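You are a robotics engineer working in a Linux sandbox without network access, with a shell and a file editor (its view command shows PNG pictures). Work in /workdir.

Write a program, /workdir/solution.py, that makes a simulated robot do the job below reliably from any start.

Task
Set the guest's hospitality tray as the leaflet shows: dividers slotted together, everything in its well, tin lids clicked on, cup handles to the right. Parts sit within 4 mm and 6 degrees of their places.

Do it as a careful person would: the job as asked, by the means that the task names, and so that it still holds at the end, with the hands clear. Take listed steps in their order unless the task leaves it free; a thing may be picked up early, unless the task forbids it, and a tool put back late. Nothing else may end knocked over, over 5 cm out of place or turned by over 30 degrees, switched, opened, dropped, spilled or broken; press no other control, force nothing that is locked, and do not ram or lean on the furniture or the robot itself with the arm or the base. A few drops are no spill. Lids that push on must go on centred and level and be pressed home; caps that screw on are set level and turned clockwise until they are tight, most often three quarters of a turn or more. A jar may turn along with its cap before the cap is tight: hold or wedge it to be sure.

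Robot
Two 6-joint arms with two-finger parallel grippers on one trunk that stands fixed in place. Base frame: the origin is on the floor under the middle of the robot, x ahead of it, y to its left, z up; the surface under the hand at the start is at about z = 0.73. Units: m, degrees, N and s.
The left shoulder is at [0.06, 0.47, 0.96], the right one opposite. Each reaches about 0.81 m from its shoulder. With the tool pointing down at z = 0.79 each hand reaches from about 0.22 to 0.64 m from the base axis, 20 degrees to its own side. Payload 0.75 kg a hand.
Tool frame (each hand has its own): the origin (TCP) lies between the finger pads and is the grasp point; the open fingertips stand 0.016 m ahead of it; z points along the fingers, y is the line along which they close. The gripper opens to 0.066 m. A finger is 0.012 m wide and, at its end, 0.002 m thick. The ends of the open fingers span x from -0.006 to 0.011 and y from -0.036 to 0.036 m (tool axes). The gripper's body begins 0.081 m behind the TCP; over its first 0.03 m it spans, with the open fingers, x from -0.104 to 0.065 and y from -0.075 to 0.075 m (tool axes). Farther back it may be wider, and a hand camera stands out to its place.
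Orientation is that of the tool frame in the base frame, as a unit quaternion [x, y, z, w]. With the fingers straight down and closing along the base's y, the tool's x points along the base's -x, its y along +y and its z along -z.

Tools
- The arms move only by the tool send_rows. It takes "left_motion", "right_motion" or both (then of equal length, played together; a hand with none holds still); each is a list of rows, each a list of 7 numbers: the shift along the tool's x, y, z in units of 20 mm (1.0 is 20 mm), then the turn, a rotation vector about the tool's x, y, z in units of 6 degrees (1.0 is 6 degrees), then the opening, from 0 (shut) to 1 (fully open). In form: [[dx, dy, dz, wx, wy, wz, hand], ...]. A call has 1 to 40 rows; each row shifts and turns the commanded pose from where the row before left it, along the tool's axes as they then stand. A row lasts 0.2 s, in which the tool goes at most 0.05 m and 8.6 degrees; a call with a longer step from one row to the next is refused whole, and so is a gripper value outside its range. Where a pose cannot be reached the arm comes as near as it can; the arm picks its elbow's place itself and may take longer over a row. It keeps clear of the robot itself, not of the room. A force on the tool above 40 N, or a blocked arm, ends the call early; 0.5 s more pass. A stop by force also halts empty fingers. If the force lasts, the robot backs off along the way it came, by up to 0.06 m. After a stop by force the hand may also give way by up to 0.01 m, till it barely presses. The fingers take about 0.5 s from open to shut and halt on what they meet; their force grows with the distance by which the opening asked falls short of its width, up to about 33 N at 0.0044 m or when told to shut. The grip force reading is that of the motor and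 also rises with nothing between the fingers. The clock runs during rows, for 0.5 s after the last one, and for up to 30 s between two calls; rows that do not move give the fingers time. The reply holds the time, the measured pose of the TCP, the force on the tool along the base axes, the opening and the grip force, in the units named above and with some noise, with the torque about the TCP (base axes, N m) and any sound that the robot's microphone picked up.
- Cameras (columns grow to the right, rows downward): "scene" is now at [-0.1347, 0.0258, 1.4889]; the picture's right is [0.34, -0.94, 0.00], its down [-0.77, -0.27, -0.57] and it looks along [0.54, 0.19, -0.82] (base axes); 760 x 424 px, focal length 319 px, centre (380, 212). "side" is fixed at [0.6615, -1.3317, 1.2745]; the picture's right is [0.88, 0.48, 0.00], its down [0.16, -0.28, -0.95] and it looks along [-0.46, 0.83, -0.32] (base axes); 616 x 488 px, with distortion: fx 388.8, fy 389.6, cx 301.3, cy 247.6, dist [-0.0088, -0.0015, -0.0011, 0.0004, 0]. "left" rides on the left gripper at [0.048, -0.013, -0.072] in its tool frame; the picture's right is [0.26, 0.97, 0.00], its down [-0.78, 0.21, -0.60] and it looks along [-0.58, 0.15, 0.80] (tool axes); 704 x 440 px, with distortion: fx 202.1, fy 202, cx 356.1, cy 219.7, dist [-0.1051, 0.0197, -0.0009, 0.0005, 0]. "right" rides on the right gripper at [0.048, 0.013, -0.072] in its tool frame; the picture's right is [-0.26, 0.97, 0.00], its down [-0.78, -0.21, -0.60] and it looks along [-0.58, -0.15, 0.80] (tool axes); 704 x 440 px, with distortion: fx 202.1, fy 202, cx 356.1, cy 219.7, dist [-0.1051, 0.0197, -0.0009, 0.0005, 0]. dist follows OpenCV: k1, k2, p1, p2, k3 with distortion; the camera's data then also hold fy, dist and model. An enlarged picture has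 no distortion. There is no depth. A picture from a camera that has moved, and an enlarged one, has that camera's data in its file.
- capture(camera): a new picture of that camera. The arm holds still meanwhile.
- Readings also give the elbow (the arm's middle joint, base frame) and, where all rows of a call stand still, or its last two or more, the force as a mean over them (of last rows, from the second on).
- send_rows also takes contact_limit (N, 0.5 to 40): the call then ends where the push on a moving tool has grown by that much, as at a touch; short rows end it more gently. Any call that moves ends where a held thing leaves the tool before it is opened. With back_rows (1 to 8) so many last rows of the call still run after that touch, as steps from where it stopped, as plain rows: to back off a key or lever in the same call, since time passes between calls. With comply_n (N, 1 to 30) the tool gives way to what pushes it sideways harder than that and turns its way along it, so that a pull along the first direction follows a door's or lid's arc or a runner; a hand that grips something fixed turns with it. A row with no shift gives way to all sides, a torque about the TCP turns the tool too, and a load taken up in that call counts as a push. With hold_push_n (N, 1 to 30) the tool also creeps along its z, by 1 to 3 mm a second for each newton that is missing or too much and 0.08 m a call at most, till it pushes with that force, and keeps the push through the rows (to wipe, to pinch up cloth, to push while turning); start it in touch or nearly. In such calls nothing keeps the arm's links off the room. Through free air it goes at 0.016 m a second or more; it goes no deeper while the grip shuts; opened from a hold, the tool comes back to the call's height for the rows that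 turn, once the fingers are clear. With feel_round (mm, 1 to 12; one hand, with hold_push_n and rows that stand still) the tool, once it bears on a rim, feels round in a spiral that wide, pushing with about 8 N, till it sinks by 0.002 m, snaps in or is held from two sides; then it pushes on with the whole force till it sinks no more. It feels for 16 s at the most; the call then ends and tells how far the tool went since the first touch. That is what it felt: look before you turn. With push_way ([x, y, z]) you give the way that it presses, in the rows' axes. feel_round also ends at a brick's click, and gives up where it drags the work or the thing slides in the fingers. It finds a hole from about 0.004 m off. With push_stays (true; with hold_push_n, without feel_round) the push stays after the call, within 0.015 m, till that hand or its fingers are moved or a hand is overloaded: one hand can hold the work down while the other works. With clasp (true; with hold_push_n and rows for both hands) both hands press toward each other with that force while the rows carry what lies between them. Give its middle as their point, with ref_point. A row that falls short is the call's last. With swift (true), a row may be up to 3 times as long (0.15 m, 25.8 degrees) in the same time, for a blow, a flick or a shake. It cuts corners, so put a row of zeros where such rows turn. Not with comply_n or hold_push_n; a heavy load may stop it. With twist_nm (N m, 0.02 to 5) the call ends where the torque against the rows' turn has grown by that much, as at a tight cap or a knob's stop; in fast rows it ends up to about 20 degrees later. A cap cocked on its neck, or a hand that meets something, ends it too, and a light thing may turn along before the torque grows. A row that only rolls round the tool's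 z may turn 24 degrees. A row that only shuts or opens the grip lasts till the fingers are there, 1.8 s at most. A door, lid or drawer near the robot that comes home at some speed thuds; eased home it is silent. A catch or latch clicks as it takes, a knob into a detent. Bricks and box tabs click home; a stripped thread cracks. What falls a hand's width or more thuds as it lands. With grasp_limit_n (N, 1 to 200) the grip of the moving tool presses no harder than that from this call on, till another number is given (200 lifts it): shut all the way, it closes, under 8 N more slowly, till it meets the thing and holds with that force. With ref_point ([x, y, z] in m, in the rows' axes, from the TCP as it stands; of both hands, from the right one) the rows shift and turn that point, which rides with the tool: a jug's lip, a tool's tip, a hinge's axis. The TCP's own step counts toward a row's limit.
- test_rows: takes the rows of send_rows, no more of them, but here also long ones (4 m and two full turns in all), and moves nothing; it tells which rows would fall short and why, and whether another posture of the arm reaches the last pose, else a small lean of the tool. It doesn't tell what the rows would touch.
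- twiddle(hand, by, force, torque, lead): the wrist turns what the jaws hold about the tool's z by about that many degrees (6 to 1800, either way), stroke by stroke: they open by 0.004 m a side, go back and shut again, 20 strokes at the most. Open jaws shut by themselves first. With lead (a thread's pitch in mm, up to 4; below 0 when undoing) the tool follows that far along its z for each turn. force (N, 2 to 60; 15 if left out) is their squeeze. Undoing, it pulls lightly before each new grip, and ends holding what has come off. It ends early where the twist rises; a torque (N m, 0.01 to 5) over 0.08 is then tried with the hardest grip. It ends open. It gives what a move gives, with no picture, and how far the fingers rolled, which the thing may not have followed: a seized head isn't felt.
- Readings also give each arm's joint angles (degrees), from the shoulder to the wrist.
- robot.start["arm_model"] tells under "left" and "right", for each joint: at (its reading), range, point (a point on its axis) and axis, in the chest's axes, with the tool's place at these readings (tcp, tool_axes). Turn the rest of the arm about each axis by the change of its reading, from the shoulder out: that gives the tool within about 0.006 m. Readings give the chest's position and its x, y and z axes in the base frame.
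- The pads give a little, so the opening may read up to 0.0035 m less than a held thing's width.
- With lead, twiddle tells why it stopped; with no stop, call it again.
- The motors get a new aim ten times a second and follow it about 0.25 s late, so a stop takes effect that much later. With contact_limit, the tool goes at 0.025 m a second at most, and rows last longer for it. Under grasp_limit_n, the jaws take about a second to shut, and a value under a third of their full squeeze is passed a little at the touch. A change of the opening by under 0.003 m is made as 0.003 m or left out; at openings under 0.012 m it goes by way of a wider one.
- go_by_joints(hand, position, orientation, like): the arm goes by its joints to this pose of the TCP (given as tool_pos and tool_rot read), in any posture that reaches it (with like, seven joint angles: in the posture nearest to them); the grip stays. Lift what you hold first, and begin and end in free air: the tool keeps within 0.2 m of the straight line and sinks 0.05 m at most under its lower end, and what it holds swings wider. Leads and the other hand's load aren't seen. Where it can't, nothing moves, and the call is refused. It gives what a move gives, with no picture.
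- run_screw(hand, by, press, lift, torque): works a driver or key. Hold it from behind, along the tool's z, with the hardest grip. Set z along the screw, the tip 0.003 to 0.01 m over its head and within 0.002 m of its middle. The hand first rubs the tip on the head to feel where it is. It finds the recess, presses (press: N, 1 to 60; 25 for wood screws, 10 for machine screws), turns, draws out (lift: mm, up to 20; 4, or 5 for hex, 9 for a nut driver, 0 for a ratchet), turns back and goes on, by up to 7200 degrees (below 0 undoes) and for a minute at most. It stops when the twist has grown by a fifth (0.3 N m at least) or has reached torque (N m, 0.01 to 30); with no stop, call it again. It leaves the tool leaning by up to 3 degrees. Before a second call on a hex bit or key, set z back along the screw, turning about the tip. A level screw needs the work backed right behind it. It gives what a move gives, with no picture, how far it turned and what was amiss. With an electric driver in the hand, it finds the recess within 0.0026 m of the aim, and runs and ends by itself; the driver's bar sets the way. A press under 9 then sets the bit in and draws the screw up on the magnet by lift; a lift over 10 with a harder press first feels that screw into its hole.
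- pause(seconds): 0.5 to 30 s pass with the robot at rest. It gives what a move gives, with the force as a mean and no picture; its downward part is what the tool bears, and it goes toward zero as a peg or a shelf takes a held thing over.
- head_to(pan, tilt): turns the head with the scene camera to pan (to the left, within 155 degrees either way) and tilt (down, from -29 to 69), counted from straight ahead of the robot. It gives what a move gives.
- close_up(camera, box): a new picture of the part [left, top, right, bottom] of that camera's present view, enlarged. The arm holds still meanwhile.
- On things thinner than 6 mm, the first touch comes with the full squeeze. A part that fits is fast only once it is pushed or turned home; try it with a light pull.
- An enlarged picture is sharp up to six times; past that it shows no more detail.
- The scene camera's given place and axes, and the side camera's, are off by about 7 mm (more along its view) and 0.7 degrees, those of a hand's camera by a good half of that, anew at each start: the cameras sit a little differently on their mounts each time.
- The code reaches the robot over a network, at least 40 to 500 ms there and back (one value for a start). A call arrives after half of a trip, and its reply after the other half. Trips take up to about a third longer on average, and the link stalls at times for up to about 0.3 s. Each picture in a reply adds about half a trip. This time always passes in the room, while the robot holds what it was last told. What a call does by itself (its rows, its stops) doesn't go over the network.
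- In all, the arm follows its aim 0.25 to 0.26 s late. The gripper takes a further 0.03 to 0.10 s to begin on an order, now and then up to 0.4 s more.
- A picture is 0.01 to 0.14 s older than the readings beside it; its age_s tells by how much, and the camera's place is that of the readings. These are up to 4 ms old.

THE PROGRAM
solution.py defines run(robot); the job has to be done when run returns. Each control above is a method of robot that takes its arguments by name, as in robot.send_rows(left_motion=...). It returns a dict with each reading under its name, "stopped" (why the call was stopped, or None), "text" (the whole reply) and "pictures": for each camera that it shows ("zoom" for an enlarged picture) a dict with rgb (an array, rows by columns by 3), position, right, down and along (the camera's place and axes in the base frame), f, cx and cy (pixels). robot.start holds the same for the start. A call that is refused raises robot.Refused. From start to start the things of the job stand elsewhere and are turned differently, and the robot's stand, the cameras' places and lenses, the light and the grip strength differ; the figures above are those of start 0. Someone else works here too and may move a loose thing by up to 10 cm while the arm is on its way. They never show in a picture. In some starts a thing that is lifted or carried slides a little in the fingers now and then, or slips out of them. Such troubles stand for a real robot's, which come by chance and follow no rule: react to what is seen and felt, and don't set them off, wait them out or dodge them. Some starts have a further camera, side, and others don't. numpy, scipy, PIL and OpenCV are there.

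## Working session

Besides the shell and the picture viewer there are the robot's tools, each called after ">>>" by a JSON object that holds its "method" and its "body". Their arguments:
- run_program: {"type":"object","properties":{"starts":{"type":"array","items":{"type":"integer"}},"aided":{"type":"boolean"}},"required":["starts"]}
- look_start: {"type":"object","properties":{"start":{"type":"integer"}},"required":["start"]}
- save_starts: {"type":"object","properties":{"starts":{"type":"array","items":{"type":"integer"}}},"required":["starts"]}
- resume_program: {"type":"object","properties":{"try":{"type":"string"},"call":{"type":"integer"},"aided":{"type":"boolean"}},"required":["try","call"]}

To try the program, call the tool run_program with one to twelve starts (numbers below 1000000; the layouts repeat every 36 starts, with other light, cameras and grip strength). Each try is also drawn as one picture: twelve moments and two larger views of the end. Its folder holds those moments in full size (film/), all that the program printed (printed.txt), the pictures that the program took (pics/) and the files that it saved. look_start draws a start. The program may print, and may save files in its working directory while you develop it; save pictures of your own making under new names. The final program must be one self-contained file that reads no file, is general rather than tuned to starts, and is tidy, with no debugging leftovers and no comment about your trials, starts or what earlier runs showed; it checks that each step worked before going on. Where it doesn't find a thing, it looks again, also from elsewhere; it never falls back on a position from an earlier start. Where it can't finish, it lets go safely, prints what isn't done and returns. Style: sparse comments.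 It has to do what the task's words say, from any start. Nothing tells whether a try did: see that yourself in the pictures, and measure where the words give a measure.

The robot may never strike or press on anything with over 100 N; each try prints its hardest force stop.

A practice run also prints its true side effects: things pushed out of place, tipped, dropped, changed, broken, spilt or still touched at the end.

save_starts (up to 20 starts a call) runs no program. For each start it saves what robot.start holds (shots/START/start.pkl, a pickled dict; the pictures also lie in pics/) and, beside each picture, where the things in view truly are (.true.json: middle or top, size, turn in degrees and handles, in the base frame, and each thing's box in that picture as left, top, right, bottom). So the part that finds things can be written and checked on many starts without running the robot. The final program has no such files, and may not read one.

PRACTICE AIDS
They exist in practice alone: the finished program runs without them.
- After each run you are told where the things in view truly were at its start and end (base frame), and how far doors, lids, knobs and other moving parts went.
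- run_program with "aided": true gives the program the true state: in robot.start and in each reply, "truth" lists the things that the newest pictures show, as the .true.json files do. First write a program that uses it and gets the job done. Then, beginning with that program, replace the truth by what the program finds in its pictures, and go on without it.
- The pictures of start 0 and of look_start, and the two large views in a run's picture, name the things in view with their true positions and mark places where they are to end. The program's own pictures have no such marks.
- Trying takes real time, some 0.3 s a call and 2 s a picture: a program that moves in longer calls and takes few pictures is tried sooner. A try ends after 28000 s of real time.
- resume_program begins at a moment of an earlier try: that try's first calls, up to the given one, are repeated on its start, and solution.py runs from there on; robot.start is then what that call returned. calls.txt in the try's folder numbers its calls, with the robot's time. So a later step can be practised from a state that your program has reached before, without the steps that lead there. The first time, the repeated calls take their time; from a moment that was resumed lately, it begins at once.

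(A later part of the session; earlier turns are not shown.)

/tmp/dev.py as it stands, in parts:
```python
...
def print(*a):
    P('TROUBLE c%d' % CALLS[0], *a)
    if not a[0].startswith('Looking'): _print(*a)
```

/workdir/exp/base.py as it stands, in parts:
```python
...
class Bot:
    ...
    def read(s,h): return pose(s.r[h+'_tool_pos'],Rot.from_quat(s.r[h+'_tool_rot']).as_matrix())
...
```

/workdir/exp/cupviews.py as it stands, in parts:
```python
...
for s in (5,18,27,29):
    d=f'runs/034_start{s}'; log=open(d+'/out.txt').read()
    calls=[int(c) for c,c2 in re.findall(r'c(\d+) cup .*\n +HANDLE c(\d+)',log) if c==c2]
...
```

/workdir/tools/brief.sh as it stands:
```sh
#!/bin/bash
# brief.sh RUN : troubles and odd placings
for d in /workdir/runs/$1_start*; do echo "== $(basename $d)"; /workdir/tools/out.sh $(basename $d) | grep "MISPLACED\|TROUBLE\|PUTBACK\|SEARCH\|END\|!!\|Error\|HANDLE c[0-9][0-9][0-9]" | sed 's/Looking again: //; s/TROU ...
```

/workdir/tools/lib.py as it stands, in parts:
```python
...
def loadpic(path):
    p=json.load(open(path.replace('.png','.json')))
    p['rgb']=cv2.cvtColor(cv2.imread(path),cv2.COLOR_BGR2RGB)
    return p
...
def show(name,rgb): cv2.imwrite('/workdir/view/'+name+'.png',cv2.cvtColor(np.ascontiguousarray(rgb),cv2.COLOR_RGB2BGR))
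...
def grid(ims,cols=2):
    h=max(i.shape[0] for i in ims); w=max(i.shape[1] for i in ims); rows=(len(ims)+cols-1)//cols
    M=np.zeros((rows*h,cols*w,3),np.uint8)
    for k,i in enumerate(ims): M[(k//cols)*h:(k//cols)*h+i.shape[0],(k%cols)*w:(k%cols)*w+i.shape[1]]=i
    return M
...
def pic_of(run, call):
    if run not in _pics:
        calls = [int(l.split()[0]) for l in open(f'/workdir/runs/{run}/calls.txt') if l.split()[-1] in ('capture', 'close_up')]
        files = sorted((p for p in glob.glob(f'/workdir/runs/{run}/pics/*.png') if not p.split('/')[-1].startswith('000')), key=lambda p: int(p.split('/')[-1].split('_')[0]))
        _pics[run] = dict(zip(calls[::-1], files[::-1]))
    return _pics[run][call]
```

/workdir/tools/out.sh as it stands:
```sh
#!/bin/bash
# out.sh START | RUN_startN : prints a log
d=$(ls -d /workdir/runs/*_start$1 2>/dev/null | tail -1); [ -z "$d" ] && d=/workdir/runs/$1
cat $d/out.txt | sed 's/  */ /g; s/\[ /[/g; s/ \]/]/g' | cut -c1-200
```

>>> {"method": "run_program", "body": {"starts": [37,42,43,44,45,46,47,48]}}

```text
start 37: the program ran to its end; ended at 1924 s after 1768 calls; force stops 0; side effects: none; picture: runs/036_start37/film.png
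truly, at the start (base frame, m): hospitality tray middle [0.412, 0.018, 0.743], turned -91.0 degrees; long divider middle [0.571, -0.002, 0.751], turned -83.0 degrees; short divider middle [0.455, -0.205, 0.751], turned 7.0 degrees; strong coffee capsule middle [0.402, -0.402, 0.744], turned -178.0 degrees; strong coffee capsule middle [0.299, -0.383, 0.744], turned -99.0 degrees; mild coffee capsule middle [0.328, -0.291, 0.744], turned -52.0 degrees; mild coffee capsule middle [0.599, -0.208, 0.744], turned 6.0 degrees; milk portion middle [0.356, -0.469, 0.743], turned 5.0 degrees; milk portion middle [0.464, -0.454, 0.743], turned 108.0 degrees; green tea tin middle [0.643, -0.33, 0.76], turned 74.0 degrees; breakfast tea tin middle [0.565, -0.344, 0.76], turned -107.0 degrees; sugar bowl middle [0.648, 0.423, 0.753], turned 11.0 degrees; sugar bowl lid middle [0.542, 0.49, 0.744], turned 130.0 degrees; saucer middle [0.349, 0.318, 0.74], turned -97.0 degrees; coffee cup middle [0.477, 0.25, 0.758], turned -4.0 degrees; saucer middle [0.361, 0.526, 0.74], turned -96.0 degrees
truly, at the end (base frame, m): hospitality tray middle [0.413, 0.018, 0.743], turned -91.0 degrees; long divider middle [0.427, 0.019, 0.755], turned -91.0 degrees; short divider middle [0.412, -0.064, 0.755], turned -1.0 degrees; strong coffee capsule middle [0.387, -0.089, 0.759], turned -119.0 degrees; strong coffee capsule middle [0.387, -0.13, 0.759], turned -59.0 degrees; mild coffee capsule middle [0.333, -0.087, 0.759], turned -3.0 degrees; mild coffee capsule middle [0.333, -0.129, 0.759], turned 25.0 degrees; milk portion middle [0.406, 0.065, 0.751], turned 121.0 degrees; milk portion middle [0.33, 0.066, 0.751], turned 117.0 degrees; green tea tin middle [0.471, 0.03, 0.772],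 turned 120.0 degrees; breakfast tea tin middle [0.471, -0.031, 0.772], turned -59.0 degrees; sugar bowl middle [0.47, -0.111, 0.761], turned -20.0 degrees; sugar bowl lid middle [0.47, -0.111, 0.791], turned 178.0 degrees; saucer middle [0.37, 0.135, 0.748], turned 72.0 degrees; coffee cup middle [0.367, -0.016, 0.773], turned -91.0 degrees; saucer middle [0.366, -0.005, 0.748], turned -46.0 degrees
Not done: green tin, red tin, green lid, red lid, bottle

start 42: the program ran to its end; ended at 1966 s after 1755 calls; force stops 2, the hardest at 40 N; side effects: none; picture: runs/036_start42/film.png
truly, at the start (base frame, m): hospitality tray middle [0.401, -0.045, 0.743], turned -90.0 degrees; long divider middle [0.577, -0.017, 0.751], turned -97.0 degrees; short divider middle [0.418, -0.289, 0.751], turned 1.0 degrees; strong coffee capsule middle [0.292, -0.333, 0.744], turned 71.0 degrees; strong coffee capsule middle [0.284, -0.503, 0.744], turned -136.0 degrees; mild coffee capsule middle [0.356, -0.532, 0.744], turned -22.0 degrees; mild coffee capsule middle [0.66, -0.418, 0.744], turned -102.0 degrees; milk portion middle [0.529, -0.357, 0.743], turned -92.0 degrees; milk portion middle [0.357, -0.402, 0.743], turned -100.0 degrees; green tea tin middle [0.535, -0.429, 0.76], turned -96.0 degrees; breakfast tea tin middle [0.567, -0.273, 0.76], turned 26.0 degrees; sugar bowl middle [0.556, 0.461, 0.753], turned 107.0 degrees; sugar bowl lid middle [0.597, 0.313, 0.744], turned -2.0 degrees; saucer middle [0.316, 0.246, 0.74], turned -77.0 degrees; coffee cup middle [0.448, 0.208, 0.758], turned 13.0 degrees; saucer middle [0.327, 0.405, 0.74], turned -35.0 degrees
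truly, at the end (base frame, m): hospitality tray middle [0.401, -0.045, 0.743], turned -90.0 degrees; long divider middle [0.415, -0.045, 0.755], turned -90.0 degrees; short divider middle [0.401, -0.127, 0.755], turned 0.0 degrees; strong coffee capsule middle [0.378, -0.151, 0.759], turned 122.0 degrees; strong coffee capsule middle [0.378, -0.193, 0.759], turned 131.0 degrees; mild coffee capsule middle [0.324, -0.15, 0.759], turned 58.0 degrees; mild coffee capsule middle [0.324, -0.192, 0.759], turned -62.0 degrees; milk portion middle [0.393, 0.002, 0.751], turned -161.0 degrees; milk portion middle [0.318, 0.001, 0.751], turned -120.0 degrees; green tea tin middle [0.46, -0.031, 0.768], turned -66.0 degrees; breakfast tea tin middle [0.461, -0.092, 0.768], turned 56.0 degrees; sugar bowl middle [0.46, -0.172, 0.761], turned 27.0 degrees; sugar bowl lid middle [0.462, -0.172, 0.791], turned -32.0 degrees; saucer middle [0.314, 0.182, 0.744], turned -67.0 degrees; coffee cup middle [0.448, 0.208, 0.758], turned 13.0 degrees; saucer middle [0.355, -0.069, 0.748], turned 38.0 degrees
Not done: saucer, cup

start 43: the program ran to its end; ended at 2287 s after 2026 calls; force stops 0; side effects: none; picture: runs/036_start43/film.png
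truly, at the start (base frame, m): hospitality tray middle [0.462, -0.036, 0.743], turned -93.0 degrees; long divider middle [0.628, -0.011, 0.751], turned -96.0 degrees; short divider middle [0.463, -0.257, 0.751], turned 0.0 degrees; strong coffee capsule middle [0.385, -0.34, 0.744], turned 127.0 degrees; strong coffee capsule middle [0.405, -0.473, 0.744], turned 53.0 degrees; mild coffee capsule middle [0.442, -0.407, 0.744], turned 171.0 degrees; mild coffee capsule middle [0.676, -0.337, 0.744], turned -15.0 degrees; milk portion middle [0.666, -0.266, 0.743], turned -178.0 degrees; milk portion middle [0.328, -0.418, 0.743], turned 25.0 degrees; green tea tin middle [0.678, -0.45, 0.76], turned 41.0 degrees; breakfast tea tin middle [0.6, -0.357, 0.76], turned -62.0 degrees; sugar bowl middle [0.718, 0.282, 0.753], turned -2.0 degrees; sugar bowl lid middle [0.611, 0.393, 0.744], turned -92.0 degrees; saucer middle [0.391, 0.395, 0.74], turned 175.0 degrees; coffee cup middle [0.544, 0.21, 0.758], turned 9.0 degrees; saucer middle [0.759, 0.424, 0.74], turned -118.0 degrees
truly, at the end (base frame, m): hospitality tray middle [0.462, -0.036, 0.743], turned -93.0 degrees; long divider middle [0.477, -0.036, 0.755], turned -93.0 degrees; short divider middle [0.459, -0.118, 0.755], turned -3.0 degrees; strong coffee capsule middle [0.433, -0.141, 0.759], turned -176.0 degrees; strong coffee capsule middle [0.431, -0.184, 0.759], turned 110.0 degrees; mild coffee capsule middle [0.379, -0.138, 0.759], turned -122.0 degrees; mild coffee capsule middle [0.378, -0.179, 0.759], turned 21.0 degrees; milk portion middle [0.457, 0.012, 0.751], turned 169.0 degrees; milk portion middle [0.382, 0.016, 0.751], turned 42.0 degrees; green tea tin middle [0.521, -0.027,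 0.768], turned 79.0 degrees; breakfast tea tin middle [0.518, -0.087, 0.772], turned -19.0 degrees; sugar bowl middle [0.515, -0.166, 0.761], turned -45.0 degrees; sugar bowl lid middle [0.516, -0.166, 0.791], turned -165.0 degrees; saucer middle [0.417, -0.058, 0.748], turned 166.0 degrees; coffee cup middle [0.422, 0.066, 0.77], turned -53.0 degrees; saucer middle [0.424, 0.081, 0.748], turned -120.0 degrees
Not done: red tin, red lid, saucer, cup

start 44: the program ran to its end; ended at 1215 s after 1264 calls; force stops 0; side effects: none; picture: runs/036_start44/film.png
truly, at the start (base frame, m): hospitality tray middle [0.424, 0.014, 0.743], turned -86.0 degrees; long divider middle [0.594, 0.017, 0.751], turned -91.0 degrees; short divider middle [0.413, -0.207, 0.751], turned 0.0 degrees; strong coffee capsule middle [0.266, -0.054, 0.744], turned 14.0 degrees; strong coffee capsule middle [0.664, -0.293, 0.744], turned -44.0 degrees; mild coffee capsule middle [0.591, -0.262, 0.744], turned -171.0 degrees; mild coffee capsule middle [0.308, -0.385, 0.744], turned -41.0 degrees; milk portion middle [0.548, -0.361, 0.743], turned 100.0 degrees; milk portion middle [0.627, -0.447, 0.743], turned -159.0 degrees; green tea tin middle [0.539, -0.43, 0.76], turned 94.0 degrees; breakfast tea tin middle [0.451, -0.345, 0.76], turned -99.0 degrees; sugar bowl middle [0.655, 0.494, 0.753], turned 94.0 degrees; sugar bowl lid middle [0.493, 0.499, 0.744], turned -30.0 degrees; saucer middle [0.348, 0.305, 0.74], turned 83.0 degrees; coffee cup middle [0.483, 0.262, 0.758], turned 10.0 degrees; saucer middle [0.376, 0.482, 0.74], turned 0.0 degrees
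truly, at the end (base frame, m): hospitality tray middle [0.424, 0.014, 0.743], turned -86.0 degrees; long divider middle [0.438, 0.015, 0.755], turned -86.0 degrees; short divider middle [0.431, -0.068, 0.755], turned 4.0 degrees; strong coffee capsule middle [0.409, -0.094, 0.759], turned 49.0 degrees; strong coffee capsule middle [0.411, -0.135, 0.759], turned -10.0 degrees; mild coffee capsule middle [0.354, -0.099, 0.759], turned -105.0 degrees; mild coffee capsule middle [0.358, -0.14, 0.759], turned -7.0 degrees; milk portion middle [0.413, 0.06, 0.751], turned 155.0 degrees; milk portion middle [0.338, 0.055, 0.751], turned -141.0 degrees; green tea tin middle [0.483, 0.032, 0.768], turned 160.0 degrees; breakfast tea tin middle [0.486, -0.03, 0.768], turned -57.0 degrees; sugar bowl middle [0.493, -0.109, 0.761], turned 28.0 degrees; sugar bowl lid middle [0.493, -0.109, 0.791], turned 34.0 degrees; saucer middle [0.371, 0.125, 0.748], turned 68.0 degrees; coffee cup middle [0.372, 0.115, 0.773], turned -86.0 degrees; saucer middle [0.382, -0.014, 0.748], turned 51.0 degrees
The tray is set.

start 45: the program ran to its end; ended at 1219 s after 1326 calls; force stops 0; side effects: none; picture: runs/036_start45/film.png
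truly, at the start (base frame, m): hospitality tray middle [0.352, -0.043, 0.743], turned -91.0 degrees; long divider middle [0.523, -0.04, 0.751], turned -85.0 degrees; short divider middle [0.363, -0.257, 0.751], turned 0.0 degrees; strong coffee capsule middle [0.323, -0.324, 0.744], turned 48.0 degrees; strong coffee capsule middle [0.315, -0.427, 0.744], turned 104.0 degrees; mild coffee capsule middle [0.698, -0.316, 0.744], turned 174.0 degrees; mild coffee capsule middle [0.58, -0.278, 0.744], turned 13.0 degrees; milk portion middle [0.606, -0.439, 0.743], turned 122.0 degrees; milk portion middle [0.654, -0.247, 0.743], turned 121.0 degrees; green tea tin middle [0.52, -0.392, 0.76], turned -86.0 degrees; breakfast tea tin middle [0.486, -0.318, 0.76], turned -79.0 degrees; sugar bowl middle [0.646, 0.352, 0.753], turned -106.0 degrees; sugar bowl lid middle [0.528, 0.444, 0.744], turned -52.0 degrees; saucer middle [0.284, 0.263, 0.74], turned -83.0 degrees; coffee cup middle [0.43, 0.196, 0.758], turned -2.0 degrees; saucer middle [0.293, 0.412, 0.74], turned 64.0 degrees
truly, at the end (base frame, m): hospitality tray middle [0.352, -0.043, 0.743], turned -91.0 degrees; long divider middle [0.366, -0.043, 0.755], turned -91.0 degrees; short divider middle [0.351, -0.125, 0.755], turned -1.0 degrees; strong coffee capsule middle [0.326, -0.149, 0.759], turned 97.0 degrees; strong coffee capsule middle [0.326, -0.19, 0.759], turned 153.0 degrees; mild coffee capsule middle [0.272, -0.19, 0.759], turned -57.0 degrees; mild coffee capsule middle [0.273, -0.148, 0.759], turned 62.0 degrees; milk portion middle [0.269, 0.005, 0.751], turned 121.0 degrees; milk portion middle [0.345, 0.004, 0.751], turned 100.0 degrees; green tea tin middle [0.412, -0.03, 0.768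], turned -26.0 degrees; breakfast tea tin middle [0.411, -0.091, 0.768], turned -39.0 degrees; sugar bowl middle [0.408, -0.173, 0.761], turned 174.0 degrees; sugar bowl lid middle [0.409, -0.173, 0.791], turned -4.0 degrees; saucer middle [0.308, 0.064, 0.753], turned -57.0 degrees; coffee cup middle [0.307, -0.078, 0.773], turned -91.0 degrees; saucer middle [0.306, -0.067, 0.748], turned 133.0 degrees
Not done: saucer, cup

start 46: the program ran to its end; ended at 1502 s after 1387 calls; force stops 0; side effects: none; picture: runs/036_start46/film.png
truly, at the start (base frame, m): hospitality tray middle [0.445, 0.076, 0.743], turned -89.0 degrees; long divider middle [0.628, 0.041, 0.751], turned -81.0 degrees; short divider middle [0.489, -0.156, 0.751], turned -5.0 degrees; strong coffee capsule middle [0.372, -0.232, 0.744], turned -22.0 degrees; strong coffee capsule middle [0.463, -0.337, 0.744], turned -151.0 degrees; mild coffee capsule middle [0.693, -0.257, 0.744], turned -103.0 degrees; mild coffee capsule middle [0.364, -0.348, 0.744], turned -53.0 degrees; milk portion middle [0.31, -0.42, 0.743], turned 129.0 degrees; milk portion middle [0.464, -0.398, 0.743], turned 34.0 degrees; green tea tin middle [0.579, -0.312, 0.76], turned -116.0 degrees; breakfast tea tin middle [0.615, -0.208, 0.76], turned -95.0 degrees; sugar bowl middle [0.655, 0.438, 0.753], turned 115.0 degrees; sugar bowl lid middle [0.616, 0.549, 0.744], turned -78.0 degrees; saucer middle [0.375, 0.372, 0.74], turned -93.0 degrees; coffee cup middle [0.53, 0.31, 0.758], turned 10.0 degrees; saucer middle [0.401, 0.551, 0.74], turned -78.0 degrees
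truly, at the end (base frame, m): hospitality tray middle [0.444, 0.076, 0.743], turned -89.0 degrees; long divider middle [0.459, 0.077, 0.755], turned -89.0 degrees; short divider middle [0.447, -0.005, 0.755], turned 1.0 degrees; strong coffee capsule middle [0.424, -0.03, 0.759], turned 18.0 degrees; strong coffee capsule middle [0.424, -0.072, 0.759], turned -140.0 degrees; mild coffee capsule middle [0.37, -0.075, 0.759], turned -72.0 degrees; mild coffee capsule middle [0.37, -0.031, 0.759], turned 6.0 degrees; milk portion middle [0.361, 0.121, 0.751], turned 19.0 degrees; milk portion middle [0.436, 0.121, 0.751], turned 124.0 degrees; green tea tin middle [0.503, 0.091, 0.768], turned -167.0 degrees; breakfast tea tin middle [0.505, 0.03, 0.768], turned -65.0 degrees; sugar bowl middle [0.506, -0.051, 0.761], turned 114.0 degrees; sugar bowl lid middle [0.506, -0.051, 0.791], turned -157.0 degrees; saucer middle [0.398, 0.193, 0.748], turned 45.0 degrees; coffee cup middle [0.399, 0.182, 0.773], turned -89.0 degrees; saucer middle [0.4, 0.052, 0.748], turned 131.0 degrees
The tray is set.

start 47: the program ran to its end; ended at 1315 s after 1186 calls; force stops 0; side effects: none; picture: runs/036_start47/film.png
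truly, at the start (base frame, m): hospitality tray middle [0.386, 0.066, 0.743], turned -91.0 degrees; long divider middle [0.564, -0.006, 0.751], turned -101.0 degrees; short divider middle [0.388, -0.157, 0.751], turned 1.0 degrees; strong coffee capsule middle [0.479, -0.329, 0.744], turned -76.0 degrees; strong coffee capsule middle [0.492, -0.43, 0.744], turned 174.0 degrees; mild coffee capsule middle [0.305, -0.404, 0.744], turned 75.0 degrees; mild coffee capsule middle [0.311, -0.299, 0.744], turned 152.0 degrees; milk portion middle [0.547, -0.356, 0.743], turned 166.0 degrees; milk portion middle [0.671, -0.226, 0.743], turned 121.0 degrees; green tea tin middle [0.542, -0.293, 0.76], turned -89.0 degrees; breakfast tea tin middle [0.559, -0.218, 0.76], turned -96.0 degrees; sugar bowl middle [0.632, 0.496, 0.753], turned -125.0 degrees; sugar bowl lid middle [0.524, 0.566, 0.744], turned -142.0 degrees; saucer middle [0.359, 0.338, 0.74], turned -118.0 degrees; coffee cup middle [0.487, 0.361, 0.758], turned -108.0 degrees; saucer middle [0.366, 0.505, 0.74], turned -63.0 degrees
truly, at the end (base frame, m): hospitality tray middle [0.386, 0.067, 0.743], turned -91.0 degrees; long divider middle [0.401, 0.066, 0.755], turned -91.0 degrees; short divider middle [0.385, -0.016, 0.755], turned -1.0 degrees; strong coffee capsule middle [0.358, -0.081, 0.759], turned -38.0 degrees; strong coffee capsule middle [0.359, -0.04, 0.759], turned -117.0 degrees; mild coffee capsule middle [0.305, -0.08, 0.759], turned 113.0 degrees; mild coffee capsule middle [0.307, -0.038, 0.759], turned -170.0 degrees; milk portion middle [0.379, 0.113, 0.751], turned 75.0 degrees; milk portion middle [0.304, 0.116, 0.751], turned 111.0 degrees; green tea tin middle [0.446,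 0.078, 0.768], turned -71.0 degrees; breakfast tea tin middle [0.444, 0.017, 0.768], turned -60.0 degrees; sugar bowl middle [0.442, -0.063, 0.761], turned -176.0 degrees; sugar bowl lid middle [0.443, -0.064, 0.791], turned 143.0 degrees; saucer middle [0.343, 0.185, 0.748], turned 77.0 degrees; coffee cup middle [0.344, 0.174, 0.773], turned -92.0 degrees; saucer middle [0.342, 0.043, 0.748], turned -15.0 degrees
The tray is set.

start 48: the program ran to its end; ended at 1113 s after 1205 calls; force stops 0; side effects: none; picture: runs/036_start48/film.png
truly, at the start (base frame, m): hospitality tray middle [0.413, 0.025, 0.743], turned -90.0 degrees; long divider middle [0.584, -0.01, 0.751], turned -90.0 degrees; short divider middle [0.368, -0.208, 0.751], turned 4.0 degrees; strong coffee capsule middle [0.353, -0.305, 0.744], turned 156.0 degrees; strong coffee capsule middle [0.299, -0.41, 0.744], turned 180.0 degrees; mild coffee capsule middle [0.478, -0.472, 0.744], turned -84.0 degrees; mild coffee capsule middle [0.403, -0.447, 0.744], turned 124.0 degrees; milk portion middle [0.286, -0.325, 0.743], turned 20.0 degrees; milk portion middle [0.375, -0.379, 0.743], turned 151.0 degrees; green tea tin middle [0.641, -0.311, 0.76], turned -161.0 degrees; breakfast tea tin middle [0.554, -0.274, 0.76], turned -168.0 degrees; sugar bowl middle [0.625, 0.389, 0.753], turned 64.0 degrees; sugar bowl lid middle [0.441, 0.455, 0.744], turned -4.0 degrees; saucer middle [0.346, 0.338, 0.74], turned -29.0 degrees; coffee cup middle [0.483, 0.262, 0.758], turned 10.0 degrees; saucer middle [0.334, 0.495, 0.74], turned -171.0 degrees
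truly, at the end (base frame, m): hospitality tray middle [0.413, 0.025, 0.743], turned -90.0 degrees; long divider middle [0.428, 0.025, 0.755], turned -90.0 degrees; short divider middle [0.414, -0.057, 0.755], turned 0.0 degrees; strong coffee capsule middle [0.389, -0.081, 0.759], turned -164.0 degrees; strong coffee capsule middle [0.389, -0.123, 0.759], turned -140.0 degrees; mild coffee capsule middle [0.335, -0.082, 0.759], turned -13.0 degrees; mild coffee capsule middle [0.335, -0.123, 0.759], turned 174.0 degrees; milk portion middle [0.331, 0.071, 0.751], turned 80.0 degrees; milk portion middle [0.405, 0.072, 0.751], turned -109.0 degrees; green tea tin middle [0.472, 0.039, 0.768], turned -119.0 degrees; breakfast tea tin middle [0.472, -0.022, 0.768], turned -126.0 degrees; sugar bowl middle [0.472, -0.103, 0.761], turned 84.0 degrees; sugar bowl lid middle [0.473, -0.104, 0.791], turned -124.0 degrees; saucer middle [0.369, 0.141, 0.748], turned -59.0 degrees; coffee cup middle [0.369, 0.131, 0.773], turned -90.0 degrees; saucer middle [0.368, 0.0, 0.748], turned -136.0 degrees
The tray is set.
```

```bash
cd /workdir; tools/brief.sh 036 30 | grep -v "HANDLE" | grep -v '^$'
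```

```text
== 036_start37
c1219 the tray is not where it was.
PUTBACK c1252
c1258 the bottle has been moved.
c1279 the green lid is not where it was.
c1297 the green tin is not where it was.
c1358 no green tin is to be seen. (+2)
c1494 the red lid is not where it was.
c1513 the red tin is not where it was.
c1573 no red tin is to be seen. (+2)
c1705 the bottle is out of reach. (+7)
c1768 Not done: green tin, red tin, green lid, red lid, bottle
END c1768 real 2765 cpu 110
== 036_start42
c401 the short divider does not go in.
PUTBACK c421
 !! 1322 send_rows stopped in row 7 (left hand): the held thing left the tool; the commanded pose is now the m
c1322 the left arm was stopped: stopped in row 7 (left hand): the held thing left the tool; the commanded pose
SEARCHED c1382
c1385 the saucer is not where it was.
SEARCHED c1442
c1445 the saucer is not where it was.
 MISPLACED c1614 bottle [0.24 0.72 4.07 53.27] tilt 0.4 t 1815
 !! 1689 send_rows stopped in row 7 (left hand): the force on the tool passed its limit at 40 N (the readings 
c1689 the left arm was stopped: stopped in row 7 (left hand): the force on the tool passed its limit at 40 N (
 !! 1695 send_rows stopped in row 8 (left hand): the force on the tool passed its limit at 40 N (the readings 
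c1695 the left arm was stopped: stopped in row 8 (left hand): the force on the tool passed its limit at 40 N (
c1755 Not done: saucer, cup
END c1755 real 2765 cpu 78
== 036_start43
c306 the green lid has been moved.
c924 the red lid is not where it was.
c941 the red tin is not where it was.
c1031 no red tin is to be seen. (+2)
 MISPLACED c1253 sugar lid [2.77 2.52 0.49 39.75] tilt 0.7 t 1389
 !! 1508 send_rows stopped in row 17 (left hand): the held thing left the tool; the commanded pose is now the 
c1508 the left arm was stopped: stopped in row 17 (left hand): the held thing left the tool; the commanded pos
c1531 the saucer is not where it was.
c1617 no saucer is to be seen. (+2)
 MISPLACED c1838 bottle [0.02 0.7 4.44 51.74] tilt 0.4 t 2107
 MISPLACED c1896 bottle [0.15 1.06 3.42 53.42] tilt 0.4 t 2160
c2026 Not done: red tin, red lid, saucer, cup
END c2026 real 2999 cpu 95
== 036_start44
c1264 The tray is set.
END c1264 real 1848 cpu 51
== 036_start45
c525 the red tin is not where it was.
 MISPLACED c958 saucer [10.24 -1.85 4.29 0.] tilt 10.6 t 855
 MISPLACED c984 saucer [10.16 -2.1 -0.04 -0.02] tilt 5.0 t 878
c987 the saucer is not where it was.
c1058 no saucer is to be seen. (+1)
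c1326 Not done: saucer, cup
END c1326 real 1895 cpu 61
== 036_start46
c391 the mild capsule is not where it was.
c1387 The tray is set.
END c1387 real 2275 cpu 56
== 036_start47
c1186 The tray is set.
END c1186 real 2001 cpu 48
== 036_start48
c1205 The tray is set.
END c1205 real 1700 cpu 46
```

```bash
cd /workdir; tools/out.sh 036_start43 | grep -v "check c" | grep -B42 "TROUBLE c924" | cut -c1-125; tools/out.sh 036_start37 | grep "PLACED\|PICK" | cut -c1-100 | tail -28
```

```text
 straight c860 err [-0.39 0.2 1.44 0.15 -0.11 0.09] F [-1. -1.5 -5.2] w 54.1
 fit214 c861 tray m0.97 n443 d [-0.19 0.25 -0.07 -0.02 0.02 0.04] sd [0.19 0.32 0.25]
 fit215 c862 lid m0.93 n206 d [0.22 0.56 3.26 0.57 0.01 -0.01] sd [0.09 0.08 0.11]
 PLACED c862 green lid [1.11 -1.31 -0.27 69.8] tilt 0.8 t 899
PICK c862 red lid right [550.09 -432.14 730.17] grasp [0.78 0. 19.84] lean 12 q [5. 52. 80. -3. 37. 2.]
 travel c864 right [550.84 -432.12 781.04] err [0.31 0.34 0.57 0.12 0.08 -0.04]
 fit216 c865 lid m0.93 n259 d [0.22 -0.07 0.87 0. -0.02 0.02] sd [0.08 0.04 0.11]
 straight c868 err [-0.48 0.37 -0.39 0.16 0.18 -0.07] F [2.1 -0.1 3.] w 60.9
 fit217 c869 lid m0.90 n357 d [0.02 0.1 0.13 0.03 -0.02 0.04] sd [0.06 0.03 0.08]
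 lower c872 err [-0.52 -0.37 -0.03 -0. 0.15 -0.13]
 grip c874 w 47.9 f 19.5
 straight c878 err [-0.75 0.02 -0.71 -0.1 0.29 0.12] F [-3.2 -1. -4.8] w 47.9
 fit218 c879 lid m1.00 n252 d [1.47 0.05 0.11 0.24 -0.26 0.] sd [0.09 0.03 0.1]
 HELD [-1.47 0.05 0.18 -0.24 -0.26 0.05] w 47.9
PUT c879 red lid [48. 59.25 58.05]
 travel c881 right [511.56 -79.3 831.41] err [0.38 0.4 0.68 0.19 0.03 -0.11]
 fit219 c883 lid m0.93 n315 d [-0.13 -0.08 -0.05 -0.03 0.02 0.] sd [0.11 0.07 0.13]
 fit220 c883 tray m0.87 n317 d [-0.05 -0.13 0.4 -0.01 0.02 0.03] sd [0.13 0.19 0.13]
 fit221 c883 tin m0.54 n199 d [-0.33 -0.32 0.03 -0.07 -0.01 -0.01] sd [0.17 0.17 0.26]
 look_down c883 True thing-goal [0.58 0.72 23.74] tilt 0.2 w 47.9
 straight c884 err [-0.35 0.6 0.23 -0.1 0.06 0.3] F [0.2 1.2 2.6] w 47.9
 lower c885 err [0.05 -0.55 0.09 -0.38 0.11 -0.11]
 fit222 c887 lid m0.80 n270 d [0.04 0.01 -0.02 0.06 0.01 0.] sd [0.13 0.08 0.16]
 fit223 c887 tray m0.94 n313 d [0.12 0.09 -0.15 0. -0. -0.01] sd [0.12 0.17 0.11]
 fit224 c887 tin m0.66 n187 d [0.14 -0.01 0.05 -0. 0.01 0.] sd [0.14 0.16 0.25]
 look_down c887 True thing-goal [-0.16 -0.61 13.7] tilt 0.3 w 47.9
 lower c892 err [0.44 -0.84 0.6 -0.29 0.11 -1.41]
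 push c901 5 at [512.16 -79.15 789.08] F [7.6 6.5 10.5]
 sink c901 err [0.12 -0.05 0.88 -0.2 0.25 -0.91] F [7.6 6.5 10.5]
 fit225 c904 lid m0.81 n142 d [-0.21 -0.06 0.56 0.41 -0.18 0.03] sd [0.23 0.09 0.19]
 fit226 c904 tray m0.93 n248 d [0.39 0.08 -0.14 -0. -0.01 0.] sd [0.15 0.24 0.15]
 fit227 c904 tin m0.73 n87 d [-0.08 -0.38 0.04 0.01 -0.02 -0.02] sd [0.12 0.09 0.28]
 look_down c904 True thing-goal [-0.52 0.38 1.57] tilt 0.3 w 47.6
 push c905 9 at [509.95 -81.1 785.76] F [0.4 -1.7 11.8]
 straight c909 err [-0.43 -0.74 -0.42 -0.17 0.24 0.12] F [1.9 2.6 -5.1] w 47.6
 push c917 5 at [512.93 -78.25 791.76] F [8.7 6.6 13.8]
 sink c917 err [1.14 0.78 2.1 0.43 -0.35 0.03] F [8.7 6.6 13.8]
 grip c919 w 53.4 f 0.0
 straight c922 err [-0.78 -0.12 -1.71 -0.03 0.31 -0.11] F [-2.2 -2.5 -4.3] w 53.4
 fit228 c923 tray m0.97 n323 d [0.16 0.29 -0.24 -0. -0. -0.05] sd [0.14 0.19 0.13]
 fit229 c924 lid m0.23 n50 d [0.41 -1.32 -0.86 0.25 0.22 0.] sd [0.29 0.21 0.34]
 fit230 c924 lid m0.45 n109 d [-5.96 -6.45 0.89 0.32 -0.53 -0.03] sd [0.13 0.11 0.19]
TROUBLE c924 Looking again: the red lid is not where it was.
 PLACED c429 mild capsule [-0.87 0.85 -0.1 109.85] tilt 0.1 t 420
PICK c429 milk right [464.91 -457.77 730.02] grasp [0.78 0. 31.34] lean 12 q [3. 38. 106. -1. 25. 2.
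 PLACED c480 milk [-0.7 -0.2 -0.35 100.29] tilt 0.1 t 469
PICK c480 milk right [356.61 -472.59 729.99] grasp [0.33 0.91 31.33] lean 24 q [14. 37. 113. -28. 48
 PLACED c531 milk [-0.59 0.75 -0.53 -150.] tilt 0.3 t 522
PICK c531 green tin right [643.53 -333.25 729.83] grasp [-0.96 -0.17 50.33] lean 24 q [14. 59. 62. -
 PLACED c590 green tin [-0.86 0.47 -0.52 130.89] tilt 0.2 t 580
PICK c590 red tin right [565.17 -347.7 729.77] grasp [0.77 0.14 50.34] lean 12 q [14. 51. 75. -2. 43
 PLACED c650 red tin [-0.49 0.62 -0.51 139.68] tilt 0.2 t 637
PICK c650 sugar bowl left [649. 419.04 729.74] grasp [-2.32 1.34 45.94] lean 36 q [1. 56. 74. -43. 2
 PLACED c705 sugar bowl [0.68 -0.11 -1.12 59.62] tilt 0.6 t 699
PICK c705 green lid right [470.94 -285.63 730.12] grasp [-0.91 0.33 19.83] lean 24 q [33. 46. 97. -4
 PLACED c777 green lid [-0.2 1.88 -0.31 160.86] tilt 0.5 t 775
PICK c777 red lid right [486.03 -381.17 730.06] grasp [0.77 0.14 19.84] lean 12 q [13. 44. 98. -1. 2
 PLACED c861 red lid [1.35 0.14 -0.16 118.94] tilt 0.8 t 855
PICK c861 sugar lid left [543.08 485.82 729.94] grasp [0.61 3.44 30.62] lean 42 q [16. 67. 58. -35. 
 PLACED c913 sugar lid [0.83 0.67 -0.04 139.84] tilt 0.0 t 914
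PICK c913 saucer left [361.02 520.92 730.14] grasp [43.44 32.54 26.58] lean 50 q [21. 64. 69. -12. 9
 PLACED c963 saucer [0.08 -0.83 -0.23 0.] tilt 0.2 t 971
PICK c963 saucer left [349.08 313.73 730.08] grasp [39.59 37.13 26.58] lean 50 q [-3. 58. 85. -30. 8
 PLACED c1013 saucer [-0.31 -0.35 -0.69 -0.] tilt 0.1 t 1026
PICK c1021 cup left [467.83 247.06 729.98] grasp [1.63 -0.29 54.22] lean 6 q [-30. 45. 85. 4. 44. -1
 PLACED c1082 cup [1.27 -0.33 -0.26 -0.2] tilt 0.0 t 1098
PICK c1090 cup left [542.48 351.36 729.96] grasp [-2.5 0. 54.] lean 0 q [-14. 53. 69. 2. 57. 13.]
 PLACED c1141 cup [1.74 1.43 -0.18 -0.02] tilt 0.1 t 1160
PICK c1141 bottle left [598.04 250.49 730.21] grasp [1.55 -0.56 157.22] lean 6 q [-23. 58. 38. 2. 77
 PLACED c1197 bottle [1.34 1.34 1.42 68.45] tilt 0.1 t 1213
PICK c1197 bottle left [778. 339.3 730.36] grasp [-3.44 0.61 156.62] lean 42 q [-11. 72. 22. 2. 44. 
```

```bash
cd /workdir; cat > /tmp/a.py <<'E'
exec(open('tools/lib.py').read())
ims=[]
for run,cs in (('036_start43',(904,907,910,924)),):
    for c in cs:
        try: ims.append(cv2.resize(loadpic(pic_of(run,c))['rgb'],(640,400)))
        except KeyError: print('no',c)
print([l.strip() for l in open('runs/036_start43/calls.txt')][903:925])
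show('a',(255*(grid(ims,2)/255)**.7).astype(np.uint8))
E
python /tmp/a.py;  tools/out.sh 036_start37 | grep -v "check c" | grep -A14 "push c.* 9 at" | cut -c1-125
```

```text
['904 945.6 s close_up', '905 947.0 s go_by_joints', '906 948.0 s go_by_joints', '907 948.3 s close_up', '908 949.4 s go_by_joints', '909 950.4 s go_by_joints', '910 950.7 s close_up', '911 951.9 s go_by_joints', '912 952.9 s go_by_joints', '913 953.9 s go_by_joints', '914 954.9 s go_by_joints', '915 955.9 s go_by_joints', '916 956.9 s go_by_joints', '917 957.9 s go_by_joints', '918 959.0 s go_by_joints', '919 960.3 s send_rows', '920 961.4 s go_by_joints', '921 962.4 s go_by_joints', '922 963.4 s go_by_joints', '923 963.7 s capture', '924 964.1 s close_up', '925 965.7 s send_rows']
 push c760 9 at [469.51 24.12 778.68] F [-1.6 -0.2 9.2]
 straight c765 err [0.35 -0.21 -0.59 -0.19 -0.08 0.] F [0.8 -0.6 -4.6] w 47.7
 sink c770 err [-0.56 -0.09 -3.68 0.02 0.12 -0.06] F [-9.3 -10.6 1.2]
 grip c772 w 53.8 f 0.0
 straight c775 err [-0.01 0.14 0.47 0.09 0. 0.02] F [-1.4 -1.6 -4.3] w 53.8
 fit192 c776 tray m0.84 n359 d [0.51 -0.15 0.1 0.01 -0.13 0.02] sd [0.34 0.4 0.36]
 fit193 c777 lid m0.57 n123 d [0.94 0.7 1.79 0.74 -0.25 0.01] sd [0.35 0.32 0.34]
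 PLACED c777 green lid [-0.2 1.88 -0.31 160.86] tilt 0.5 t 775
PICK c777 red lid right [486.03 -381.17 730.06] grasp [0.77 0.14 19.84] lean 12 q [13. 44. 98. -1. 27. 2.]
 travel c779 right [486.81 -381.04 780.93] err [0.56 0.02 1.07 -0. -0.18 0.01]
 fit194 c780 lid m0.95 n257 d [0.09 -0.13 1.06 -0.01 -0.09 -0.01] sd [0.07 0.04 0.11]
 straight c783 err [0.37 -0.6 -0.44 -0.02 -0.13 -0.02] F [2.9 0.8 2.] w 60.8
 fit195 c784 lid m0.92 n353 d [0.06 -0.41 -0.37 -0. -0.04 0.01] sd [0.06 0.03 0.08]
 lower c790 err [-0.22 0.23 0.23 0.18 0. -0.03]
 grip c792 w 48.0 f 17.5
--
 push c835 9 at [470.3 -34.7 784.45] F [5.8 7.2 11.1]
 straight c839 err [0.22 -0.98 -0.71 -0.22 -0.1 -0.24] F [1.7 1.6 -3.9] w 47.7
 sink c845 err [0.87 1.22 -0.49 0.44 -0.25 -0.02] F [-3.6 -4.1 3.5]
 push c846 14 at [467.36 -37.45 773.12] F [6.9 8.4 14.1]
 straight c851 err [-0.58 -1.1 -1.98 -0.45 0.12 0.14] F [-2. -2.5 -5.8] w 46.7
 sink c854 err [-0.08 -0.5 -2.16 0.07 -0.25 -0.06] F [7. 6.9 0.1]
 grip c856 w 53.8 f 0.2
 straight c859 err [0.55 0.32 0.79 -0.05 -0.1 0.12] F [2.4 2.6 -3.8] w 53.8
 fit207 c860 tray m0.92 n282 d [0.02 -0.78 0.34 -0.14 -0.01 0.11] sd [0.16 0.27 0.17]
 fit208 c861 lid m0.55 n120 d [-1.36 -1.37 -1.46 -0.09 0.45 -0.01] sd [0.3 0.17 0.4]
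 PLACED c861 red lid [1.35 0.14 -0.16 118.94] tilt 0.8 t 855
PICK c861 sugar lid left [543.08 485.82 729.94] grasp [0.61 3.44 30.62] lean 42 q [16. 67. 58. -35. 79. 133.]
 travel c863 right [260. -699.9 1030.] err [0.26 -0.47 1.57 -0.51 -0.08 0.19]
 travel c865 left [543.75 489.3 815.92] err [-0.54 0.53 -0.9 0.27 0.26 0.01]
 travel c868 left [543.75 489.3 793.29] err [1.13 1.27 0.28 0.25 -0.27 -0.08]
```

View /workdir/view/a.png

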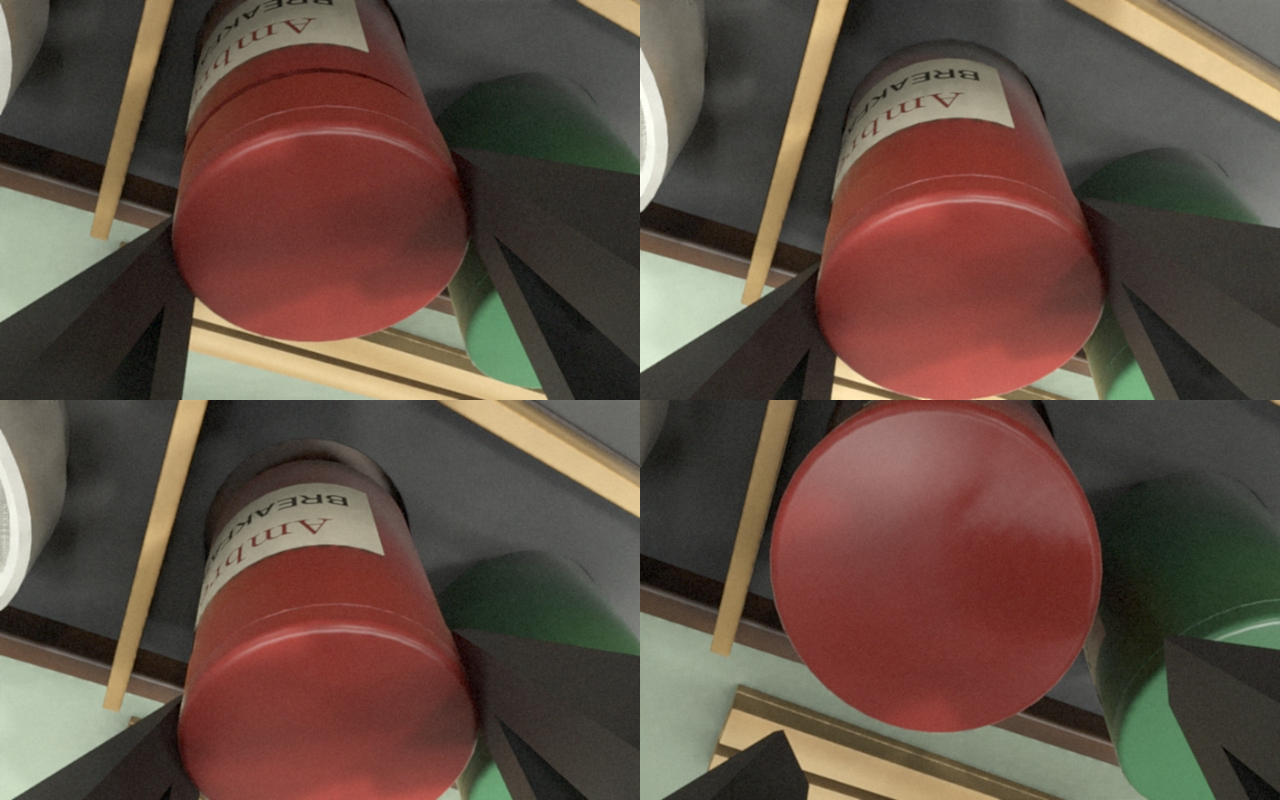

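```bash
cd /workdir; cat > /tmp/a.py <<'E'
exec(open('tools/lib.py').read())
import re
ims=[]
for d in sorted(glob.glob('runs/03[46]_start*')):
    run=d.split('/')[1]; L=open(d+'/out.txt').read().split('\n')
    for i,l in enumerate(L):
        m=re.match(r'\s+push c(\d+) 9 ',l)
        if m:
            c=int(m[1]); pair=[]
            for k in (c-1,c+2):
                im=loadpic(pic_of(run,k))['rgb']; im=cv2.resize(im[:330,130:570],(188,141),interpolation=cv2.INTER_AREA); pair.append(im)
            im=(255*(np.vstack(pair)/255)**.6).astype(np.uint8).copy(); cv2.putText(im,f'{run[9:]} {c}',(2,12),0,.45,(255,255,0),1); ims.append(im)
show('a',grid(ims,8))
E
python /tmp/a.py
```

```text
(no output)
```

View /workdir/view/a.png

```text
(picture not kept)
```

```bash
cd /workdir; tools/out.sh 036_start37 | grep -v "check c" | grep -B7 "push c760" | cut -c1-125; tools/out.sh 036_start37 | awk '/PICK c1197/ {p=1} p' | grep -v "check.*\(capsule\|milk\|divider\)" | head -42 | cut -c1-125; cat > /tmp/a.py <<'E'
exec(open('tools/lib.py').read())
run='036_start37'; ims=[]
for c in (762,766,776,860,1173,1218):
    for k in range(6):
        try: im=loadpic(pic_of(run,c+k))['rgb']; break
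        except KeyError: pass
    im=cv2.resize(im,(528,330)); cv2.putText(im,str(c+k),(2,14),0,.5,(255,255,0),1); ims.append(im)
show('a',(255*(grid(ims,3)/255)**.7).astype(np.uint8))
E
python /tmp/a.py
```

```text
 push c752 5 at [472.38 27.86 785.73] F [4.8 5.9 10.8]
 push c756 5 at [472.77 27.94 785.56] F [4.1 5.6 11.8]
 sink c756 err [0.27 -0.86 0.44 0.32 0.24 0.84] F [4.1 5.6 11.8]
 fit189 c759 lid m0.97 n174 d [0.14 -0.06 1.53 -0.77 0.23 -0.03] sd [0.2 0.15 0.13]
 fit190 c759 tray m0.93 n340 d [0.3 -1.54 1.89 -0.28 -0.23 0.18] sd [0.28 0.18 0.32]
 fit191 c759 tin m0.84 n89 d [0.31 0.01 -0.15 0.04 0.05 0.06] sd [0.12 0.09 0.37]
 look_down c759 True thing-goal [-0.09 0.05 -0.07] tilt 0.9 w 48.0
 push c760 9 at [469.51 24.12 778.68] F [-1.6 -0.2 9.2]
PICK c1197 bottle left [778. 339.3 730.36] grasp [-3.44 0.61 156.62] lean 42 q [-11. 72. 22. 2. 44. 2.]
 travel c1199 left [774.41 339.79 922.42] err [-0.42 -0.23 0.73 0.11 0.06 -0.09]
 fit288 c1200 bottle m0.78 n135 d [-3.53 -1.76 0.01 0.27 -0.35 -0.07] sd [0.3 0.17 0.18]
 straight c1204 err [0.79 0.24 3.08 -0.13 -0.31 0.1] F [22.9 -3.7 0.3] w 43.8
 fit289 c1205 bottle m0.72 n171 d [0.43 0.03 0.52 -0. -0.04 -0.12] sd [0.22 0.14 0.16]
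 lower c1209 err [-0.61 -0.23 -0.37 -0.12 -0.65 -0.19]
 grip c1211 w 29.8 f 33.0
 straight c1214 err [-2.2 -0.94 -3.48 -0.1 0.54 -0.11] F [-0.3 -0.3 -8.] w 29.8
 fit290 c1215 bottle m0.71 n175 d [-0.84 0.21 0.02 0.04 0.69 0.03] sd [0.21 0.16 0.17]
 HELD [0.62 0.05 -0.6 0.05 0.69 -0.08] w 29.8
PUT c1215 bottle [-140. 59.25 7.55]
 travel c1217 left [477.76 156.37 923.35] err [-0.26 0.62 -2.68 0.34 -0.02 0.33]
 fit291 c1219 bottle m0.74 n289 d [0.05 0.15 -0.05 0.06 -0.01 -0.01] sd [0.22 0.21 0.16]
 fit292 c1219 tray m0.39 n103 d [0.1 -0.35 0.15 -0.02 0.02 0.05] sd [0.32 0.41 0.42]
 fit293 c1219 tray m0.54 n149 d [1.49 -1.01 0.42 0.29 0.26 0.6] sd [0.27 0.32 0.53]
TROUBLE c1219 Looking again: the tray is not where it was.
 straight c1223 err [0.92 2.61 -2.71 0.57 -0. -0.07] F [-2.1 1.4 -7.] w 29.8
 travel c1225 left [260. 700.1 1030.] err [0.55 -0.03 -0.27 -0.21 -0.09 -0.06]
 check c1232 green lid f1280 m0.34 n41 [-0.12 -0.59 -0.03 -0. 0. 0.]
 check c1232 red lid f1280 m0.46 n41 [0.42 -2.11 0.13 0. 0. -0.01]
 check c1232 sugar lid f1280 m0.94 n95 [-0.21 -0.02 -0.11 0.04 0.1 -0.06]
 check c1232 cup f1280 m0.91 n270 [-0.4 -0.22 -0.07 0.06 -0.08 0.13]
 check c1232 cup f1280 m0.93 n268 [-0.31 -0.22 -0.04 0.05 -0.06 -0.04]
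 check c1232 bottle f1280 m0.78 n251 [1.67 0.52 0.24 0.06 0.02 0.16]
SURVEY c1232 missing [] open [11, 12, 19]
 travel c1234 left [769.31 337.25 912.16] err [-1.72 -0.49 -6.52 0.26 0.97 0.06]
 lower c1241 err [-1.06 1.11 -2.53 0.23 0.65 0.71]
 push c1246 5 at [775.89 336.75 730.78] F [5.2 -0.7 10.2]
 sink c1246 err [0.92 -0.87 2.18 0.18 0.29 -0.37] F [5.2 -0.7 10.2]
 grip c1248 w 36.8 f 0.1
 straight c1252 err [-0.26 -0.54 3.21 -0.21 -0.15 -0.17] F [-1.4 -0.1 -5.1] w 36.8
PUTBACK c1252
 travel c1254 left [400.37 10.4 917.49] err [0.2 -0.54 0.69 -0.13 -0.03 0.16]
 check c1256 bottle f291 m0.04 n27 [-0.09 0.09 -0.02 -0. -0. -0.]
 fit298 c1258 bottle m0.14 n9 d [5.53 -11.87 0.48 0.22 0.11 1.58] sd [1.9 1.05 1.2]
 check c1258 bottle f1280 m0.14 n63 [5.53 -11.87 0.48 0.22 0.11 1.58]
TROUBLE c1258 Looking again: the bottle has been moved.
 grip c1259 w 65.9 f 0.1
 straight c1265 err [-0.61 -0.02 1.41 -0.24 0.12 0.07] F [-0.7 1.4 -5.1] w 65.9
 travel c1268 left [260. 700.1 1030.] err [0.98 -0.36 1.41 0.39 -0.11 -0.05]
 check c1275 green tin f1280 m0.50 n18 [0.03 0.29 0. 0.01 0. 0.]
 check c1275 red tin f1280 m0.79 n19 [-0. -0.54 -0. 0.01 -0. 0.03]
```

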